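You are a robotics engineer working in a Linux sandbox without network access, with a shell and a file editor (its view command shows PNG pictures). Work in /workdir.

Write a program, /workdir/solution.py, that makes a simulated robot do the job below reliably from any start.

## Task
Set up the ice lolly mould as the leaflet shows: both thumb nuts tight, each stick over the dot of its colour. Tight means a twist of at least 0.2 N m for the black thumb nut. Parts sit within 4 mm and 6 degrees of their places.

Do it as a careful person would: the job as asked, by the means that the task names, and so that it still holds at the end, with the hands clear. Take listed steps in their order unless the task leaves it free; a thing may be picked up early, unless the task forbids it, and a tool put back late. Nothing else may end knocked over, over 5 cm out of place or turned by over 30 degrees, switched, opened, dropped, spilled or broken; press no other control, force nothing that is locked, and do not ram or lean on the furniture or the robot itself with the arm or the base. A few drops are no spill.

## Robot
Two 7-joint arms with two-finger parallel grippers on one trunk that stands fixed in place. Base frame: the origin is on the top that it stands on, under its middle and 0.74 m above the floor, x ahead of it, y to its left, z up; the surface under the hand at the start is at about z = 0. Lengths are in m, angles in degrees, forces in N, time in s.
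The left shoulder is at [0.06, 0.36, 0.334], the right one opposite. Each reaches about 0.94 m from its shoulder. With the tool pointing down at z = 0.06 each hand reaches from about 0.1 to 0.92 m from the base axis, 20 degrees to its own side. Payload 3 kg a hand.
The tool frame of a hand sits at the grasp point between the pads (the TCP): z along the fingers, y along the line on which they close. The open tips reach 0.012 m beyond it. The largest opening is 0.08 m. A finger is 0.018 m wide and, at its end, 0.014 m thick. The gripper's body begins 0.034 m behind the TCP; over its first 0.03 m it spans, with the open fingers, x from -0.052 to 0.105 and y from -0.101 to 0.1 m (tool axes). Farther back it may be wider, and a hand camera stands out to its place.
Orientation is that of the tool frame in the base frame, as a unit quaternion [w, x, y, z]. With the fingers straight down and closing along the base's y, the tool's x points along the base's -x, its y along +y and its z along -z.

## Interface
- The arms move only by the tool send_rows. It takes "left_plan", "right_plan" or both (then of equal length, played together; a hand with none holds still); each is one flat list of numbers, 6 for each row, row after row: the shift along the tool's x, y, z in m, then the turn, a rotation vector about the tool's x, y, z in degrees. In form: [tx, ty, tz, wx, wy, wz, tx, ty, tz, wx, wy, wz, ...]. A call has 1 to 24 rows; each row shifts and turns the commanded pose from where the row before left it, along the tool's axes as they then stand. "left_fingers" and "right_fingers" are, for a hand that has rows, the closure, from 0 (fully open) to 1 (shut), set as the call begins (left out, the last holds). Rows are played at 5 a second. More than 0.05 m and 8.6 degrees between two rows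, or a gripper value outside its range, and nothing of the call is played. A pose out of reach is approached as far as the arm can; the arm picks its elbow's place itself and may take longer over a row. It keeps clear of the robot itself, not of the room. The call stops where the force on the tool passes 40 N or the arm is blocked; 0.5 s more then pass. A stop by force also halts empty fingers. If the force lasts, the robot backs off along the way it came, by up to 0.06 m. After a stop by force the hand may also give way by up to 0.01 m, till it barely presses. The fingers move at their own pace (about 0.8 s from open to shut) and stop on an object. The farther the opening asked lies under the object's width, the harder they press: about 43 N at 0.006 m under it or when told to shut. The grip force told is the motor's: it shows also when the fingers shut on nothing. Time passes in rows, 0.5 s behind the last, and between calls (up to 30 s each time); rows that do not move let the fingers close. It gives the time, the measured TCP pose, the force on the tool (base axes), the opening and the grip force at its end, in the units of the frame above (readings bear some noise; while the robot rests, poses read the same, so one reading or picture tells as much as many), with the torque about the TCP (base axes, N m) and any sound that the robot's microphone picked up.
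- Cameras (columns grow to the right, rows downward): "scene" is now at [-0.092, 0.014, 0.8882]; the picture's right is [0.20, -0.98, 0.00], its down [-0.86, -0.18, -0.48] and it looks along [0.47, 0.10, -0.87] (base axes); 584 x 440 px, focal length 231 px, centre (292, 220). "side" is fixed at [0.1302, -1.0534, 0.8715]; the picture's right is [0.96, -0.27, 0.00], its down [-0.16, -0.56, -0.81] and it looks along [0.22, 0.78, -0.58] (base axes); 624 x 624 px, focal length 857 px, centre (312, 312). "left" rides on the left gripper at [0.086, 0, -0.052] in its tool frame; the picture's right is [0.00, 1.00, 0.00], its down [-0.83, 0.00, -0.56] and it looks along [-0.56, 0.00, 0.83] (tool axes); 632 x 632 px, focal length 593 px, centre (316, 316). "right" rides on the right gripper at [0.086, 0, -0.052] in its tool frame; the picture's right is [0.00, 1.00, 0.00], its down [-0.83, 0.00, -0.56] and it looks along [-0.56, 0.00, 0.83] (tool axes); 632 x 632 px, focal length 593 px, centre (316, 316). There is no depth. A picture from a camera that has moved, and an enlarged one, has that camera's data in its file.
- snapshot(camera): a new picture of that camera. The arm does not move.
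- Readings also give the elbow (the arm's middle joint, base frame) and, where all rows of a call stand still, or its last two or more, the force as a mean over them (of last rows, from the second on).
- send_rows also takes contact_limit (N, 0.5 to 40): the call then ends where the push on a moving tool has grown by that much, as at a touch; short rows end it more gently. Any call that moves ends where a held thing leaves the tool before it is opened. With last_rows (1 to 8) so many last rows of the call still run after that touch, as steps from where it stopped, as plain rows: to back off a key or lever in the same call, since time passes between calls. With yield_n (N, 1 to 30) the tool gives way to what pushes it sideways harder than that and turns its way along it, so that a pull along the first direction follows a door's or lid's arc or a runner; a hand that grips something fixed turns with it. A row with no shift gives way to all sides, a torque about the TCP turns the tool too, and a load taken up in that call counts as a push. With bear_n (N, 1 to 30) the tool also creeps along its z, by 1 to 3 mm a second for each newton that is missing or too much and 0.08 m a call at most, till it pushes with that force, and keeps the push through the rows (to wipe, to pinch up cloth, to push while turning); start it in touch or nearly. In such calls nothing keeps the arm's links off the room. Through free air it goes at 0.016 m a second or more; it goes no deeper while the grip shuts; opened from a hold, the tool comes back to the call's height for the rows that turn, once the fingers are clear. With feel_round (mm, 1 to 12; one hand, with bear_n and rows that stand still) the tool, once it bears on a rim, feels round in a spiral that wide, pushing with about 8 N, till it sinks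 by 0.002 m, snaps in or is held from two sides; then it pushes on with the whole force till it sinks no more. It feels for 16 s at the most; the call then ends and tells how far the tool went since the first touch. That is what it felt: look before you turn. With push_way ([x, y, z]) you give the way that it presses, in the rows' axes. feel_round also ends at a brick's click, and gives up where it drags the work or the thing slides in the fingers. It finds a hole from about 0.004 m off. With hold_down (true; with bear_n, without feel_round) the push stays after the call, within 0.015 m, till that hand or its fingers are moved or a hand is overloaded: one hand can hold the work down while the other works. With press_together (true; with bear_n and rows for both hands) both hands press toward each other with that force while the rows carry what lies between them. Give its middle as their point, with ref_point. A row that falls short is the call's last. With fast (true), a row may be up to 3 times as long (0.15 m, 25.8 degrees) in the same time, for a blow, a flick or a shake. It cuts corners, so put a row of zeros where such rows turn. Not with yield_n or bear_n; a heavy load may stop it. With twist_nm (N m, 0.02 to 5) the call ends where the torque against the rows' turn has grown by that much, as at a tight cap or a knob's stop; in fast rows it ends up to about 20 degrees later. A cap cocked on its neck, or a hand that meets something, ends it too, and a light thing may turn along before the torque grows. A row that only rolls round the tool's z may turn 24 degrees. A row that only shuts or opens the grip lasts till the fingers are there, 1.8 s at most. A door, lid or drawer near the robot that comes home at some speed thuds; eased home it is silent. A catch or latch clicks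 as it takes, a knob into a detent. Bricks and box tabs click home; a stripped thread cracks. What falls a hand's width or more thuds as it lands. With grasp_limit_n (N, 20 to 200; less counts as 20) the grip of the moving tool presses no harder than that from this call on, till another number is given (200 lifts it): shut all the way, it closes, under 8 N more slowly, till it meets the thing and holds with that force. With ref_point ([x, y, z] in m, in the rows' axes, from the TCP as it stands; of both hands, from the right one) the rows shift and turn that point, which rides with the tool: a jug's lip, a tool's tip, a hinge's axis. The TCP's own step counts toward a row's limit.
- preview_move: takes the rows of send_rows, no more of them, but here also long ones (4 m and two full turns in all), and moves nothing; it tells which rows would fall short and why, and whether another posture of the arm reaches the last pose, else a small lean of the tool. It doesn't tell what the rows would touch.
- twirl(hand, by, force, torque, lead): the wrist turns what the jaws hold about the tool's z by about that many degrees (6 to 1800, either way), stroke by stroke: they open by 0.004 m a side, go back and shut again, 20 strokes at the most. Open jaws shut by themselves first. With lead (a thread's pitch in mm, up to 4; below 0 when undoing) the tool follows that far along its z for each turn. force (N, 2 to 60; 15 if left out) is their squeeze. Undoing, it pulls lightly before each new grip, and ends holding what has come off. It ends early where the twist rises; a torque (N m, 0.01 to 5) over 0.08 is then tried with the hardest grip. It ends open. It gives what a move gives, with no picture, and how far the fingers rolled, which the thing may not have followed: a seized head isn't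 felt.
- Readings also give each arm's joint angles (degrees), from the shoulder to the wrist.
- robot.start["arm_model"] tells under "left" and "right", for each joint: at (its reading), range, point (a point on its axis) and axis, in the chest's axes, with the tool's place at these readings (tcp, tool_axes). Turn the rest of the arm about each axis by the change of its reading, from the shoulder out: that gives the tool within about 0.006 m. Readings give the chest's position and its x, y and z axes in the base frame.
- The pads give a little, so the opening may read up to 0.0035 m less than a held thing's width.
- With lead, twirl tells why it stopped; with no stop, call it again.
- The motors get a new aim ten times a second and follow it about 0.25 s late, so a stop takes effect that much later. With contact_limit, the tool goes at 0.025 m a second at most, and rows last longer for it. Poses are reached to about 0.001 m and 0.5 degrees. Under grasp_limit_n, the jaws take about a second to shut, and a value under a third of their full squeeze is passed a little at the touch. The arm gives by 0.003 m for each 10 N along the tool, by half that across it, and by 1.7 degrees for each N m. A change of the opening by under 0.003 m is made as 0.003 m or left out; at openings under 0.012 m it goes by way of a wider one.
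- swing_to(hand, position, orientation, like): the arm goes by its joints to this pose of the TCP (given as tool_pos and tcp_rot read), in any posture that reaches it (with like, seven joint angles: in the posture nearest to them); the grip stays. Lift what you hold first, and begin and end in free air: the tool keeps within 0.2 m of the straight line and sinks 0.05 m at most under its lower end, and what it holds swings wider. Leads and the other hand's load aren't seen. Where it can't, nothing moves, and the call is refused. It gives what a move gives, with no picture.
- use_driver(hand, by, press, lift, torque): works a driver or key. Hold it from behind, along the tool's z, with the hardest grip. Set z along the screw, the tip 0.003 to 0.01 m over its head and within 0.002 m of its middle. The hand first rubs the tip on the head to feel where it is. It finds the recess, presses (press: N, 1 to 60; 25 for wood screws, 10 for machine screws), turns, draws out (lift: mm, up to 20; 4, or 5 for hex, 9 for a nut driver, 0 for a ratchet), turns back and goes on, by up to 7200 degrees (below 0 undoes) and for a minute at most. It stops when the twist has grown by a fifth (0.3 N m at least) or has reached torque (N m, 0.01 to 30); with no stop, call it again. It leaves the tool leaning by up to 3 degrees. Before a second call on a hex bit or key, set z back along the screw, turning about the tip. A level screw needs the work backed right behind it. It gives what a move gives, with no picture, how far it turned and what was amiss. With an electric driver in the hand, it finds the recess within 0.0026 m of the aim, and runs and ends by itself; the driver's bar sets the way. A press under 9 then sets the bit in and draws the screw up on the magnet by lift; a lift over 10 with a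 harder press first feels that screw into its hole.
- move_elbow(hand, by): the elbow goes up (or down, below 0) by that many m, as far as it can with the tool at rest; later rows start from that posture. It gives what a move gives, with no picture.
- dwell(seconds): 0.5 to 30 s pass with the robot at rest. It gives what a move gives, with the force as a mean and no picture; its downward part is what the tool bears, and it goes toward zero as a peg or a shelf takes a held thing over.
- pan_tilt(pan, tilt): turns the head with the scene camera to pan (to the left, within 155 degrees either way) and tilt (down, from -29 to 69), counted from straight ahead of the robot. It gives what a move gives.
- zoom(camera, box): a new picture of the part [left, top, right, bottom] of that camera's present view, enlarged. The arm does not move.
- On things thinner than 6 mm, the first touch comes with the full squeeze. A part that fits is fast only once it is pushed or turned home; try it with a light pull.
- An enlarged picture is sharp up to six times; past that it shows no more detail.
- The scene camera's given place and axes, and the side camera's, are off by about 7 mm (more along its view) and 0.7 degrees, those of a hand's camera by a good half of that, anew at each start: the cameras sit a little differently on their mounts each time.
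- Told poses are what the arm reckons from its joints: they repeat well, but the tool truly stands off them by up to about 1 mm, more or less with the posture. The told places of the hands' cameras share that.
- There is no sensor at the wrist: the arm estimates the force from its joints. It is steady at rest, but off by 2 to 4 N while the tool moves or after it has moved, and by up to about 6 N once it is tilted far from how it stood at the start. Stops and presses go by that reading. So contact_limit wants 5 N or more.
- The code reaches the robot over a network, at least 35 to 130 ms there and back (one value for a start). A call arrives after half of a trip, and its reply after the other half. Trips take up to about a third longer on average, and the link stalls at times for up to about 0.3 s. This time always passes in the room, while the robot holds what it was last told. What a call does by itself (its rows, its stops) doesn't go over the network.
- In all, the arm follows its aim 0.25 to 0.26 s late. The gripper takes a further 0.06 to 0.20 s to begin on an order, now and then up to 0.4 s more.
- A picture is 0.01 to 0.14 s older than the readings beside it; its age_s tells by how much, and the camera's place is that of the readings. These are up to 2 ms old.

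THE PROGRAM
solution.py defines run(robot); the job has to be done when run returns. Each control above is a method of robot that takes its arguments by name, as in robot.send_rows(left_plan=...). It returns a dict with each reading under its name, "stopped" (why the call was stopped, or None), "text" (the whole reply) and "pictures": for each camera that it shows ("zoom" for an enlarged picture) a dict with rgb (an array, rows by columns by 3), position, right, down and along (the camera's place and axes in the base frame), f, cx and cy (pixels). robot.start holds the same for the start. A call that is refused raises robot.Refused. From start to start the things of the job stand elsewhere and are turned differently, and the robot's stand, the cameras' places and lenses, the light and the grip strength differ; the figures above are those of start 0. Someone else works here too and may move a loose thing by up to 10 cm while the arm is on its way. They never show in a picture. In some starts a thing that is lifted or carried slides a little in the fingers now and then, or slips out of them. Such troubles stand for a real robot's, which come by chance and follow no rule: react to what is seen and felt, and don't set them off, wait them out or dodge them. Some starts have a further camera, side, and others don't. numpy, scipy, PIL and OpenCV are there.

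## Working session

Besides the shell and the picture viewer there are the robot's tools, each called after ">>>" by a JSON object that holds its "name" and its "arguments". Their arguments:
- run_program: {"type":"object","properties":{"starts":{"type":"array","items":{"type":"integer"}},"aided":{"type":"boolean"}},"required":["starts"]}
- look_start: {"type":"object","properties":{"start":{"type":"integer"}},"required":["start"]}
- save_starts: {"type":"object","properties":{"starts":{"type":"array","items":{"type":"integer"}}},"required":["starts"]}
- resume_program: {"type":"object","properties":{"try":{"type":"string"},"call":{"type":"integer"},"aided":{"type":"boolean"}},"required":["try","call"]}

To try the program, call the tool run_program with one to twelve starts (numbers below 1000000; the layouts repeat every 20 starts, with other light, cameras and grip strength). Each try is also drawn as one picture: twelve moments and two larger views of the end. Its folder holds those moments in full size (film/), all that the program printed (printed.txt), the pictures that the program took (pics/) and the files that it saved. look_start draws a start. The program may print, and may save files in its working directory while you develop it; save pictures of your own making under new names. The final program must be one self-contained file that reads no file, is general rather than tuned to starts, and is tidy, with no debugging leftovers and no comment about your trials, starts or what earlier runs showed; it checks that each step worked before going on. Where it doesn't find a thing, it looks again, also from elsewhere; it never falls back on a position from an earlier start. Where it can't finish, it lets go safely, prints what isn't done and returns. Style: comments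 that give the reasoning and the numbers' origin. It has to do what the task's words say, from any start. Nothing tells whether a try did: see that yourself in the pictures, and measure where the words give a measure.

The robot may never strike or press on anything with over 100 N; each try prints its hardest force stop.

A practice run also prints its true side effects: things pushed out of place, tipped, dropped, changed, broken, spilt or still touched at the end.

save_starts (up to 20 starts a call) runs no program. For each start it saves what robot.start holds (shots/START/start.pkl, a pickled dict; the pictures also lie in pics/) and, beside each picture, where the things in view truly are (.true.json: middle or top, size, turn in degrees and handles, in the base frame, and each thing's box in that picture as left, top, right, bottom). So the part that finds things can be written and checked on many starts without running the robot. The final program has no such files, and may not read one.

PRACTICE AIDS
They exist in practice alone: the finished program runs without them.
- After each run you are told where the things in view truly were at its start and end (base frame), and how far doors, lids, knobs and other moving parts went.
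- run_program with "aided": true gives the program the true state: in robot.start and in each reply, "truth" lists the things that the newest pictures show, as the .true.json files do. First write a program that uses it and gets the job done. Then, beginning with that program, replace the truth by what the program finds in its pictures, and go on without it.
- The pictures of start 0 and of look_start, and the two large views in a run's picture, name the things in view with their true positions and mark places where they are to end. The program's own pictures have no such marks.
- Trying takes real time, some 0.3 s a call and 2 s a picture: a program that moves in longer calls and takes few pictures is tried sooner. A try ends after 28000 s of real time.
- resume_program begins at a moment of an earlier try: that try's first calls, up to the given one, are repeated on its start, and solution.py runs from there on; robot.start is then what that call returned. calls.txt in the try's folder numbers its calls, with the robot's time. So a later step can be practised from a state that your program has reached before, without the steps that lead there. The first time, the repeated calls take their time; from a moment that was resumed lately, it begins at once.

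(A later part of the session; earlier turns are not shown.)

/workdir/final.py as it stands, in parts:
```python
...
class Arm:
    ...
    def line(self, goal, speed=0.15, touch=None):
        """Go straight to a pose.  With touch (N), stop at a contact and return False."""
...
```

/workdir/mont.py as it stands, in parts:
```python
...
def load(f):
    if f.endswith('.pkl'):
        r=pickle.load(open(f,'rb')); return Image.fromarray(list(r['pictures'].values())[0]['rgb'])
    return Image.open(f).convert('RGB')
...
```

>>> {"name": "run_program", "arguments": {"starts": [220,222,223,226,227,228,229,230], "aided": true}}

```text
start 220: the program ran to its end; ended at 1162 s after 758 calls; force stops 0; side effects: none; picture: runs/037_start220/film.png
truly, at the start (base frame, m): lolly mould frame middle [0.291, 0.13, 0.056], turned -90.0 degrees; lolly mould cup middle [0.406, 0.235, 0.041], turned -138.0 degrees; lolly stick middle [0.317, -0.189, 0.055], turned -76.0 degrees; lolly mould cup middle [0.184, 0.13, 0.041], turned -27.0 degrees; lolly stick middle [0.38, -0.112, 0.055], turned -76.0 degrees; lolly mould cup middle [0.47, 0.14, 0.041], turned -50.0 degrees; lolly stick middle [0.331, -0.248, 0.055], turned -76.0 degrees; lolly mould cup middle [0.232, 0.587, 0.041], turned -52.0 degrees; lolly stick middle [0.394, -0.17, 0.055], turned -76.0 degrees; lolly mould cup middle [0.149, 0.223, 0.041], turned 168.0 degrees; lolly stick middle [0.409, -0.228, 0.055], turned -76.0 degrees; lolly mould cup middle [0.531, 0.546, 0.041], turned 179.0 degrees; lolly stick middle [0.302, -0.131, 0.055], turned -76.0 degrees; stick guide bar middle [0.327, -0.313, 0.034], turned 14.0 degrees; black thumb nut middle [0.203, -0.169, 0.028], turned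 -76.0 degrees; black thumb nut middle [0.223, -0.247, 0.028], turned -76.0 degrees
truly, at the end (base frame, m): lolly mould frame middle [0.29, 0.128, 0.056], turned -90.0 degrees; lolly mould cup middle [0.406, 0.235, 0.041], turned -138.0 degrees; lolly stick middle [0.317, -0.19, 0.055], turned -76.0 degrees; lolly mould cup middle [0.184, 0.13, 0.041], turned -27.0 degrees; lolly stick middle [0.38, -0.112, 0.055], turned -76.0 degrees; lolly mould cup middle [0.47, 0.14, 0.041], turned -50.0 degrees; lolly stick middle [0.331, -0.248, 0.055], turned -76.0 degrees; lolly mould cup middle [0.232, 0.587, 0.041], turned -52.0 degrees; lolly stick middle [0.394, -0.17, 0.055], turned -76.0 degrees; lolly mould cup middle [0.149, 0.223, 0.041], turned 168.0 degrees; lolly stick middle [0.409, -0.228, 0.055], turned -76.0 degrees; lolly mould cup middle [0.531, 0.546, 0.041], turned 179.0 degrees; lolly stick middle [0.302, -0.131, 0.055], turned -76.0 degrees; stick guide bar middle [0.291, 0.128, 0.095], turned 90.0 degrees; black thumb nut middle [0.291, 0.254, 0.107], turned -37.0 degrees; black thumb nut middle [0.289, 0.002, 0.107], turned -158.0 degrees
Trouble: the thumb nut has slid in the fingers.
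undone: []

start 222: the program ran to its end; ended at 1178 s after 910 calls; force stops 0; side effects: none; picture: runs/037_start222/film.png
truly, at the start (base frame, m): lolly mould frame middle [0.315, 0.151, 0.056], turned 5.0 degrees; lolly mould cup middle [0.475, 0.329, 0.041], turned 24.0 degrees; lolly stick middle [0.325, -0.098, 0.055], turned -105.0 degrees; lolly mould cup middle [0.285, 0.53, 0.045], turned -90.0 degrees; lolly stick middle [0.418, -0.06, 0.055], turned -105.0 degrees; lolly mould cup middle [0.286, 0.317, 0.041], turned -90.0 degrees; lolly stick middle [0.31, -0.156, 0.055], turned -105.0 degrees; lolly mould cup middle [0.339, 0.727, 0.041], turned -13.0 degrees; lolly stick middle [0.402, -0.118, 0.055], turned -105.0 degrees; lolly mould cup middle [0.485, 0.726, 0.041], turned 163.0 degrees; lolly stick middle [0.387, -0.176, 0.055], turned -105.0 degrees; lolly mould cup middle [0.513, 0.503, 0.041], turned 158.0 degrees; lolly stick middle [0.341, -0.04, 0.055], turned -105.0 degrees; stick guide bar middle [0.274, -0.211, 0.034], turned -15.0 degrees; black thumb nut middle [0.236, -0.025, 0.028], turned -105.0 degrees; black thumb nut middle [0.215, -0.102, 0.028], turned -105.0 degrees
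truly, at the end (base frame, m): lolly mould frame middle [0.315, 0.148, 0.056], turned 5.0 degrees; lolly mould cup middle [0.475, 0.329, 0.041], turned 24.0 degrees; lolly stick middle [0.325, -0.098, 0.055], turned -105.0 degrees; lolly mould cup middle [0.285, 0.53, 0.045], turned -90.0 degrees; lolly stick middle [0.418, -0.06, 0.055], turned -105.0 degrees; lolly mould cup middle [0.286, 0.317, 0.041], turned -90.0 degrees; lolly stick middle [0.31, -0.156, 0.055], turned -105.0 degrees; lolly mould cup middle [0.339, 0.727, 0.041], turned -13.0 degrees; lolly stick middle [0.402, -0.118, 0.055], turned -105.0 degrees; lolly mould cup middle [0.485, 0.726, 0.041], turned 163.0 degrees; lolly stick middle [0.387, -0.176, 0.055], turned -105.0 degrees; lolly mould cup middle [0.513, 0.503, 0.041], turned 158.0 degrees; lolly stick middle [0.341, -0.04, 0.055], turned -105.0 degrees; stick guide bar middle [0.314, 0.148, 0.095], turned -176.0 degrees; black thumb nut middle [0.189, 0.138, 0.107], turned -124.0 degrees; black thumb nut middle [0.44, 0.158, 0.107], turned -21.0 degrees
undone: []

start 223: the program ran to its end; ended at 1207 s after 790 calls; force stops 0; side effects: none; picture: runs/037_start223/film.png
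truly, at the start (base frame, m): lolly mould frame middle [0.22, 0.016, 0.056], turned 16.0 degrees; lolly mould cup middle [0.33, 0.531, 0.041], turned 74.0 degrees; lolly stick middle [0.335, -0.237, 0.055], turned -84.0 degrees; lolly mould cup middle [0.285, 0.33, 0.045], turned -90.0 degrees; lolly stick middle [0.408, -0.169, 0.055], turned -84.0 degrees; lolly mould cup middle [0.438, -0.046, 0.041], turned -154.0 degrees; lolly stick middle [0.341, -0.296, 0.055], turned -84.0 degrees; lolly mould cup middle [0.224, 0.158, 0.041], turned -101.0 degrees; lolly stick middle [0.415, -0.228, 0.055], turned -84.0 degrees; lolly mould cup middle [0.405, 0.33, 0.045], turned -90.0 degrees; lolly stick middle [0.421, -0.288, 0.055], turned -84.0 degrees; lolly mould cup middle [0.458, 0.023, 0.041], turned -110.0 degrees; lolly stick middle [0.329, -0.177, 0.055], turned -84.0 degrees; stick guide bar middle [0.328, -0.361, 0.034], turned 6.0 degrees; black thumb nut middle [0.226, -0.201, 0.028], turned -84.0 degrees; black thumb nut middle [0.234, -0.28, 0.028], turned -84.0 degrees
truly, at the end (base frame, m): lolly mould frame middle [0.219, 0.016, 0.056], turned 15.0 degrees; lolly mould cup middle [0.33, 0.531, 0.041], turned 74.0 degrees; lolly stick middle [0.335, -0.237, 0.055], turned -84.0 degrees; lolly mould cup middle [0.285, 0.33, 0.045], turned -90.0 degrees; lolly stick middle [0.408, -0.169, 0.055], turned -84.0 degrees; lolly mould cup middle [0.438, -0.046, 0.041], turned -154.0 degrees; lolly stick middle [0.341, -0.296, 0.055], turned -84.0 degrees; lolly mould cup middle [0.224, 0.158, 0.041], turned -101.0 degrees; lolly stick middle [0.415, -0.228, 0.055], turned -84.0 degrees; lolly mould cup middle [0.405, 0.33, 0.045], turned -90.0 degrees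; lolly stick middle [0.421, -0.288, 0.055], turned -84.0 degrees; lolly mould cup middle [0.458, 0.023, 0.041], turned -110.0 degrees; lolly stick middle [0.329, -0.177, 0.055], turned -84.0 degrees; stick guide bar middle [0.218, 0.016, 0.095], turned -165.0 degrees; black thumb nut middle [0.097, -0.017, 0.107], turned -157.0 degrees; black thumb nut middle [0.34, 0.049, 0.107], turned 52.0 degrees
undone: []

start 226: the program ran to its end; ended at 1074 s after 754 calls; force stops 0; side effects: none; picture: runs/037_start226/film.png
truly, at the start (base frame, m): lolly mould frame middle [0.35, 0.23, 0.056], turned -90.0 degrees; lolly mould cup middle [0.528, 0.547, 0.041], turned -78.0 degrees; lolly stick middle [0.331, -0.063, 0.055], turned -100.0 degrees; lolly mould cup middle [0.399, 0.74, 0.041], turned -69.0 degrees; lolly stick middle [0.42, -0.017, 0.055], turned -100.0 degrees; lolly mould cup middle [0.18, 0.453, 0.041], turned 145.0 degrees; lolly stick middle [0.321, -0.122, 0.055], turned -100.0 degrees; lolly mould cup middle [0.153, 0.69, 0.041], turned -56.0 degrees; lolly stick middle [0.41, -0.076, 0.055], turned -100.0 degrees; lolly mould cup middle [0.222, 0.2, 0.041], turned 46.0 degrees; lolly stick middle [0.4, -0.135, 0.055], turned -100.0 degrees; lolly mould cup middle [0.477, 0.202, 0.041], turned -22.0 degrees; lolly stick middle [0.341, -0.004, 0.055], turned -100.0 degrees; stick guide bar middle [0.291, -0.18, 0.034], turned -10.0 degrees; black thumb nut middle [0.236, 0.002, 0.028], turned -100.0 degrees; black thumb nut middle [0.222, -0.077, 0.028], turned -100.0 degrees
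truly, at the end (base frame, m): lolly mould frame middle [0.349, 0.23, 0.056], turned -89.0 degrees; lolly mould cup middle [0.528, 0.547, 0.041], turned -78.0 degrees; lolly stick middle [0.331, -0.063, 0.055], turned -100.0 degrees; lolly mould cup middle [0.399, 0.74, 0.041], turned -69.0 degrees; lolly stick middle [0.42, -0.018, 0.055], turned -100.0 degrees; lolly mould cup middle [0.18, 0.453, 0.041], turned 145.0 degrees; lolly stick middle [0.321, -0.122, 0.055], turned -100.0 degrees; lolly mould cup middle [0.153, 0.69, 0.041], turned -56.0 degrees; lolly stick middle [0.41, -0.077, 0.055], turned -100.0 degrees; lolly mould cup middle [0.222, 0.2, 0.041], turned 46.0 degrees; lolly stick middle [0.4, -0.136, 0.055], turned -100.0 degrees; lolly mould cup middle [0.477, 0.202, 0.041], turned -22.0 degrees; lolly stick middle [0.341, -0.004, 0.055], turned -100.0 degrees; stick guide bar middle [0.349, 0.23, 0.095], turned 91.0 degrees; black thumb nut middle [0.347, 0.356, 0.107], turned 140.0 degrees; black thumb nut middle [0.352, 0.104, 0.107], turned 92.0 degrees
undone: []

start 227: the program ran to its end; ended at 1057 s after 746 calls; force stops 0; side effects: none; picture: runs/037_start227/film.png
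truly, at the start (base frame, m): lolly mould frame middle [0.297, 0.0, 0.056], turned -93.0 degrees; lolly mould cup middle [0.15, 0.147, 0.041], turned -176.0 degrees; lolly stick middle [0.37, -0.268, 0.055], turned -89.0 degrees; lolly mould cup middle [0.16, 0.046, 0.041], turned -25.0 degrees; lolly stick middle [0.449, -0.207, 0.055], turned -89.0 degrees; lolly mould cup middle [0.472, 0.003, 0.041], turned -3.0 degrees; lolly stick middle [0.371, -0.328, 0.055], turned -89.0 degrees; lolly mould cup middle [0.468, 0.522, 0.041], turned 36.0 degrees; lolly stick middle [0.45, -0.267, 0.055], turned -89.0 degrees; lolly mould cup middle [0.509, 0.289, 0.041], turned -169.0 degrees; lolly stick middle [0.451, -0.327, 0.055], turned -89.0 degrees; lolly mould cup middle [0.441, -0.072, 0.041], turned 7.0 degrees; lolly stick middle [0.369, -0.208, 0.055], turned -89.0 degrees; stick guide bar middle [0.352, -0.391, 0.034], turned 1.0 degrees; black thumb nut middle [0.265, -0.222, 0.028], turned -89.0 degrees; black thumb nut middle [0.266, -0.302, 0.028], turned -89.0 degrees
truly, at the end (base frame, m): lolly mould frame middle [0.295, 0.0, 0.056], turned -94.0 degrees; lolly mould cup middle [0.15, 0.147, 0.041], turned -176.0 degrees; lolly stick middle [0.37, -0.268, 0.055], turned -89.0 degrees; lolly mould cup middle [0.16, 0.046, 0.041], turned -25.0 degrees; lolly stick middle [0.449, -0.207, 0.055], turned -89.0 degrees; lolly mould cup middle [0.472, 0.003, 0.041], turned -3.0 degrees; lolly stick middle [0.371, -0.328, 0.055], turned -89.0 degrees; lolly mould cup middle [0.468, 0.522, 0.041], turned 36.0 degrees; lolly stick middle [0.45, -0.267, 0.055], turned -89.0 degrees; lolly mould cup middle [0.509, 0.289, 0.041], turned -169.0 degrees;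 lolly stick middle [0.451, -0.327, 0.055], turned -89.0 degrees; lolly mould cup middle [0.441, -0.072, 0.041], turned 7.0 degrees; lolly stick middle [0.369, -0.208, 0.055], turned -89.0 degrees; stick guide bar middle [0.295, 0.001, 0.095], turned 86.0 degrees; black thumb nut middle [0.304, 0.126, 0.107], turned -170.0 degrees; black thumb nut middle [0.286, -0.126, 0.107], turned -100.0 degrees
undone: []

start 228: the program ran to its end; ended at 986 s after 706 calls; force stops 0; side effects: none; picture: runs/037_start228/film.png
truly, at the start (base frame, m): lolly mould frame middle [0.31, 0.203, 0.056], turned -91.0 degrees; lolly mould cup middle [0.285, 0.61, 0.045], turned -90.0 degrees; lolly stick middle [0.33, -0.092, 0.055], turned -93.0 degrees; lolly mould cup middle [0.353, 0.7, 0.041], turned -101.0 degrees; lolly stick middle [0.413, -0.036, 0.055], turned -93.0 degrees; lolly mould cup middle [0.436, 0.238, 0.041], turned 19.0 degrees; lolly stick middle [0.327, -0.152, 0.055], turned -93.0 degrees; lolly mould cup middle [0.439, 0.311, 0.041], turned 40.0 degrees; lolly stick middle [0.41, -0.096, 0.055], turned -93.0 degrees; lolly mould cup middle [0.405, 0.53, 0.045], turned -90.0 degrees; lolly stick middle [0.407, -0.156, 0.055], turned -93.0 degrees; lolly mould cup middle [0.405, 0.45, 0.045], turned -90.0 degrees; lolly stick middle [0.333, -0.032, 0.055], turned -93.0 degrees; stick guide bar middle [0.304, -0.213, 0.034], turned -3.0 degrees; black thumb nut middle [0.228, -0.039, 0.028], turned -93.0 degrees; black thumb nut middle [0.224, -0.119, 0.028], turned -93.0 degrees
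truly, at the end (base frame, m): lolly mould frame middle [0.309, 0.202, 0.056], turned -90.0 degrees; lolly mould cup middle [0.285, 0.61, 0.045], turned -90.0 degrees; lolly stick middle [0.33, -0.092, 0.055], turned -93.0 degrees; lolly mould cup middle [0.353, 0.7, 0.041], turned -101.0 degrees; lolly stick middle [0.413, -0.036, 0.055], turned -93.0 degrees; lolly mould cup middle [0.436, 0.238, 0.041], turned 19.0 degrees; lolly stick middle [0.327, -0.152, 0.055], turned -93.0 degrees; lolly mould cup middle [0.439, 0.311, 0.041], turned 40.0 degrees; lolly stick middle [0.41, -0.096, 0.055], turned -93.0 degrees; lolly mould cup middle [0.405, 0.53, 0.045], turned -90.0 degrees; lolly stick middle [0.407, -0.156, 0.055], turned -93.0 degrees; lolly mould cup middle [0.405, 0.45, 0.045], turned -90.0 degrees; lolly stick middle [0.333, -0.032, 0.055], turned -93.0 degrees; stick guide bar middle [0.309, 0.202, 0.095], turned 90.0 degrees; black thumb nut middle [0.31, 0.328, 0.107], turned -121.0 degrees; black thumb nut middle [0.308, 0.076, 0.107], turned 128.0 degrees
undone: []

start 229: the program ran to its end; ended at 1142 s after 827 calls; force stops 0; side effects: none; picture: runs/037_start229/film.png
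truly, at the start (base frame, m): lolly mould frame middle [0.268, -0.126, 0.056], turned -179.0 degrees; lolly mould cup middle [0.168, 0.021, 0.041], turned -75.0 degrees; lolly stick middle [0.346, -0.405, 0.055], turned -106.0 degrees; lolly mould cup middle [0.398, -0.001, 0.041], turned 162.0 degrees; lolly stick middle [0.44, -0.37, 0.055], turned -106.0 degrees; lolly mould cup middle [0.182, 0.206, 0.041], turned 3.0 degrees; lolly stick middle [0.329, -0.462, 0.055], turned -106.0 degrees; lolly mould cup middle [0.537, 0.409, 0.041], turned -3.0 degrees; lolly stick middle [0.423, -0.427, 0.055], turned -106.0 degrees; lolly mould cup middle [0.272, 0.02, 0.041], turned 89.0 degrees; lolly stick middle [0.406, -0.485, 0.055], turned -106.0 degrees; lolly mould cup middle [0.469, -0.05, 0.041], turned -5.0 degrees; lolly stick middle [0.363, -0.347, 0.055], turned -106.0 degrees; stick guide bar middle [0.293, -0.517, 0.034], turned -16.0 degrees; black thumb nut middle [0.259, -0.33, 0.028], turned -106.0 degrees; black thumb nut middle [0.236, -0.407, 0.028], turned -106.0 degrees
truly, at the end (base frame, m): lolly mould frame middle [0.267, -0.121, 0.056], turned 178.0 degrees; lolly mould cup middle [0.168, 0.021, 0.041], turned -75.0 degrees; lolly stick middle [0.346, -0.405, 0.055], turned -106.0 degrees; lolly mould cup middle [0.398, -0.001, 0.041], turned 162.0 degrees; lolly stick middle [0.44, -0.37, 0.055], turned -106.0 degrees; lolly mould cup middle [0.182, 0.206, 0.041], turned 3.0 degrees; lolly stick middle [0.329, -0.463, 0.055], turned -106.0 degrees; lolly mould cup middle [0.537, 0.409, 0.041], turned -3.0 degrees; lolly stick middle [0.423, -0.427, 0.055], turned -106.0 degrees; lolly mould cup middle [0.272, 0.02, 0.041], turned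 89.0 degrees; lolly stick middle [0.406, -0.485, 0.055], turned -106.0 degrees; lolly mould cup middle [0.469, -0.05, 0.041], turned -5.0 degrees; lolly stick middle [0.363, -0.347, 0.055], turned -106.0 degrees; stick guide bar middle [0.267, -0.121, 0.095], turned -2.0 degrees; black thumb nut middle [0.393, -0.126, 0.107], turned 44.0 degrees; black thumb nut middle [0.141, -0.117, 0.107], turned -177.0 degrees
Trouble: the thumb nut is not where it was.
undone: []

start 230: the program ran to its end; ended at 1051 s after 765 calls; force stops 0; side effects: none; picture: runs/037_start230/film.png
truly, at the start (base frame, m): lolly mould frame middle [0.234, 0.119, 0.056], turned -132.0 degrees; lolly mould cup middle [0.322, 0.605, 0.041], turned 92.0 degrees; lolly stick middle [0.384, -0.144, 0.055], turned -90.0 degrees; lolly mould cup middle [0.285, 0.43, 0.045], turned -90.0 degrees; lolly stick middle [0.463, -0.083, 0.055], turned -90.0 degrees; lolly mould cup middle [0.44, 0.271, 0.041], turned -22.0 degrees; lolly stick middle [0.384, -0.204, 0.055], turned -90.0 degrees; lolly mould cup middle [0.418, 0.633, 0.041], turned 0.0 degrees; lolly stick middle [0.464, -0.143, 0.055], turned -90.0 degrees; lolly mould cup middle [0.431, 0.152, 0.041], turned 67.0 degrees; lolly stick middle [0.464, -0.203, 0.055], turned -90.0 degrees; lolly mould cup middle [0.447, 0.016, 0.041], turned 69.0 degrees; lolly stick middle [0.383, -0.084, 0.055], turned -90.0 degrees; stick guide bar middle [0.364, -0.267, 0.034], turned 0.0 degrees; black thumb nut middle [0.278, -0.097, 0.028], turned -90.0 degrees; black thumb nut middle [0.279, -0.177, 0.028], turned -90.0 degrees
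truly, at the end (base frame, m): lolly mould frame middle [0.235, 0.118, 0.056], turned -132.0 degrees; lolly mould cup middle [0.322, 0.605, 0.041], turned 92.0 degrees; lolly stick middle [0.384, -0.144, 0.055], turned -90.0 degrees; lolly mould cup middle [0.285, 0.43, 0.045], turned -90.0 degrees; lolly stick middle [0.463, -0.083, 0.055], turned -90.0 degrees; lolly mould cup middle [0.44, 0.271, 0.041], turned -22.0 degrees; lolly stick middle [0.384, -0.204, 0.055], turned -90.0 degrees; lolly mould cup middle [0.418, 0.633, 0.041], turned 0.0 degrees; lolly stick middle [0.464, -0.143, 0.055], turned -90.0 degrees; lolly mould cup middle [0.431, 0.152, 0.041], turned 67.0 degrees; lolly stick middle [0.464, -0.203, 0.055], turned -90.0 degrees; lolly mould cup middle [0.447, 0.016, 0.041], turned 69.0 degrees; lolly stick middle [0.383, -0.084, 0.055], turned -90.0 degrees; stick guide bar middle [0.235, 0.117, 0.095], turned 48.0 degrees; black thumb nut middle [0.318, 0.212, 0.107], turned 87.0 degrees; black thumb nut middle [0.151, 0.024, 0.107], turned -61.0 degrees
undone: []
```

```bash
cd /workdir && cp final.py solution.py && cat > t32.py <<'EOF'
import json,glob,numpy as np,sys,cv2
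wrap=lambda a:(a+180)%360-180
R=[]
for d in sorted(glob.glob(f'runs/{sys.argv[1]}_start*')):
    for r in json.load(open(d+'/tq.json')):
        if r.get('steps'): R.append((d[-3:],r))
        else: print(d,r)
W,H=320,220
img=np.full((H*((len(R)+3)//4),W*4,3),255,np.uint8); ALL=[]
for i,(n,r) in enumerate(R):
    s=[x for x in r['steps'] if x['nut'] is not None and x['frame'] is not None]
    a0=s[0]['nut']-s[0]['frame']
    ox,oy=W*(i%4),H*(i//4)
    P=lambda a,t:(int(ox+(a+32)/64*W),int(oy+H-(t+.5)/1.4*H))
    for t in (-.2,0,.2,.4,.6,.8): cv2.line(img,P(-32,t),P(32,t),(200,200,200) if t else (0,0,0))
    for a in (-20,-10,0,10,20): cv2.line(img,P(a,-.5),P(a,.9),(200,200,200) if a else (0,0,0))
    cv2.putText(img,f"{n} {r['arm']} grip {s[5]['grip']}",(ox+4,oy+12),0,.4,(0,0,0))
    for x in s:
        a=wrap(a0-(x['nut']-x['frame'])); c={'on':(0,0,255),'back':(255,0,0)}.get(x['tag'],(0,160,0))
        cv2.circle(img,P(a,x['tq'][2]),2,c,-1); ALL.append((i,a,x['tq'][2],x['tag']=='on',x['tag']=='back',x['gap']))
        if x['text']: print(n,x['text'])
cv2.imwrite('v/a.png',img); A=np.array(ALL,float)
for lo in range(-30,30,3):
    m=(A[:,1]>=lo)&(A[:,1]<lo+3)
    f=lambda k:'%5.2f sd %.2f n%3d'%(A[m&(A[:,k]>0),2].mean(),A[m&(A[:,k]>0),2].std(),(m&(A[:,k]>0)).sum()) if (m&(A[:,k]>0)).any() else ' '*18
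    print(f'{lo+1:4d} on',f(3),' back',f(4))
EOF
python3 t32.py 037
```

```text
 -29 on                     back                   
 -26 on                     back  0.01 sd 0.10 n 64
 -23 on  0.04 sd 0.10 n 65  back -0.01 sd 0.09 n 64
 -20 on  0.05 sd 0.10 n 66  back -0.01 sd 0.10 n 64
 -17 on  0.10 sd 0.11 n 70  back -0.08 sd 0.11 n 64
 -14 on  0.14 sd 0.11 n 73  back -0.10 sd 0.13 n 64
 -11 on  0.22 sd 0.11 n 86  back -0.14 sd 0.12 n 63
  -8 on  0.28 sd 0.11 n 88  back -0.19 sd 0.12 n 65
  -5 on  0.34 sd 0.10 n 64  back -0.21 sd 0.15 n 63
  -2 on  0.38 sd 0.11 n 70  back -0.27 sd 0.15 n 69
   1 on  0.35 sd 0.19 n 76  back -0.30 sd 0.12 n 44
   4 on  0.44 sd 0.08 n 19  back                   
   7 on  0.49 sd 0.15 n 47  back                   
  10 on  0.43 sd 0.15 n 34  back                   
  13 on  0.56 sd 0.13 n 19  back                   
  16 on  0.60 sd 0.16 n  7  back                   
  19 on                     back                   
  22 on                     back                   
  25 on                     back                   
  28 on                     back                   
```

View /workdir/v/a.png

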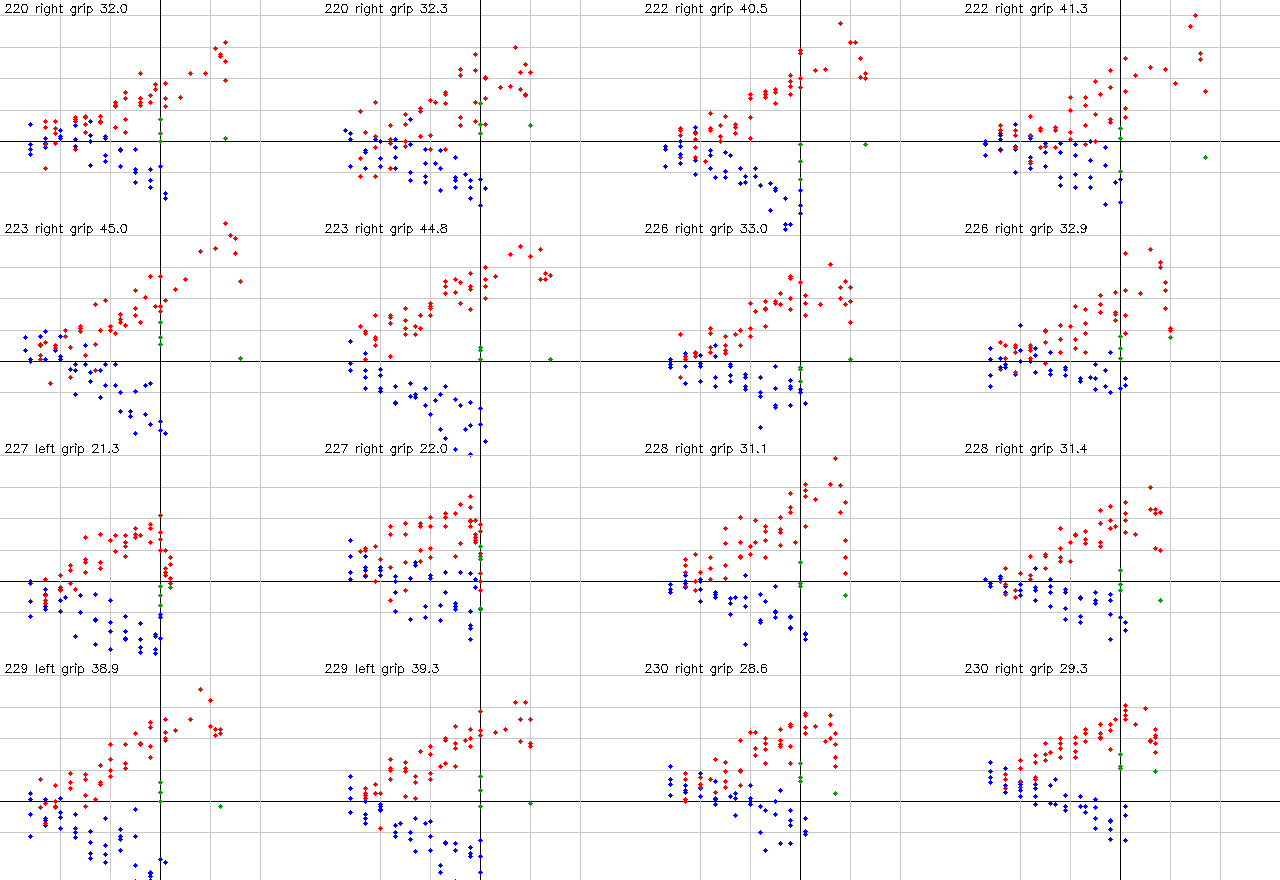

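```bash
cd /workdir && cat >> t32.py <<'EOF'
print('per nut: twist at the end angle, as half the difference of the on and back lines (offset cancels)')
res=[]
for i,(n,r) in enumerate(R):
    B=A[(A[:,0]==i)&(A[:,1]>=-18)&(A[:,1]<=1)]
    B=B[B[:,5]<B[:,5].min()+.0008]       # jaws still on the flats
    on=np.polyfit(B[B[:,3]>0,1],B[B[:,3]>0,2],1); bk=np.polyfit(B[B[:,4]>0,1],B[B[:,4]>0,2],1)
    res.append((on[1]-bk[1])/2); print(n,r['arm'],'on %.2f back %.2f -> %.2f'%(on[1],bk[1],res[-1]))
print('min %.2f mean %.2f max %.2f'%(min(res),np.mean(res),max(res)))
EOF
python3 t32.py 037 | tail -18
```

```text
per nut: twist at the end angle, as half the difference of the on and back lines (offset cancels)
220 right on 0.31 back -0.27 -> 0.29
220 right on 0.33 back -0.30 -> 0.32
222 right on 0.43 back -0.45 -> 0.44
222 right on 0.29 back -0.25 -> 0.27
223 right on 0.43 back -0.37 -> 0.40
223 right on 0.51 back -0.42 -> 0.47
226 right on 0.44 back -0.24 -> 0.34
226 right on 0.37 back -0.14 -> 0.25
227 left on 0.30 back -0.37 -> 0.33
227 right on 0.41 back -0.15 -> 0.28
228 right on 0.46 back -0.28 -> 0.37
228 right on 0.40 back -0.23 -> 0.32
229 left on 0.43 back -0.42 -> 0.43
229 left on 0.45 back -0.40 -> 0.43
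230 right on 0.47 back -0.16 -> 0.32
230 right on 0.52 back -0.14 -> 0.33
min 0.25 mean 0.35 max 0.47
```

```bash
cd /workdir && cp final.py final_035.py && cat ed.py build.sh && grep -n "SQUEEZE" src/*.py && sed -i 's|^SQUEEZE = 26 .*|SQUEEZE = 32            # N: the jaws then yield at 0.45 N m; the loose frame stands 0.7|' src/p7*.py && ./build.sh; diff final_035.py final.py; python3 -c "import sol_tq" && cp sol_tq.py solution.py
```

```text
def sub(f,a,b):
    s=open(f).read(); assert s.count(a)==1,(f,a,s.count(a)); open(f,'w').write(s.replace(a,b))
def cut(f,a,b,new):
    s=open(f).read(); assert s.count(a)==1,(f,a,s.count(a)); i=s.index(a); j=s.index(b,i); open(f,'w').write(s[:i]+new+s[j:])
P1,P2,P3,P4,P5,P6,P7=['src/'+n+'.py' for n in 'p1_parts p2_vision p3_arm p4_plan p5_find p6_handle p7_job'.split()]
#!/bin/bash
# main.py keeps the #DEV lines; final.py has none
cd /workdir; cat src/p*.py > main.py; python3 -m py_compile main.py; grep -v '#DEV' main.py > final.py; python3 -m py_compile final.py
src/p7_job.py:5:SQUEEZE = 26            # N: the jaws then yield at 0.36 N m; the loose frame stands 0.5
src/p7_job.py:324:            arm.fingers(0, SQUEEZE)
2092c2092
< SQUEEZE = 26            # N: the jaws then yield at 0.36 N m; the loose frame stands 0.5
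---
> SQUEEZE = 32            # N: the jaws then yield at 0.45 N m; the loose frame stands 0.7
```

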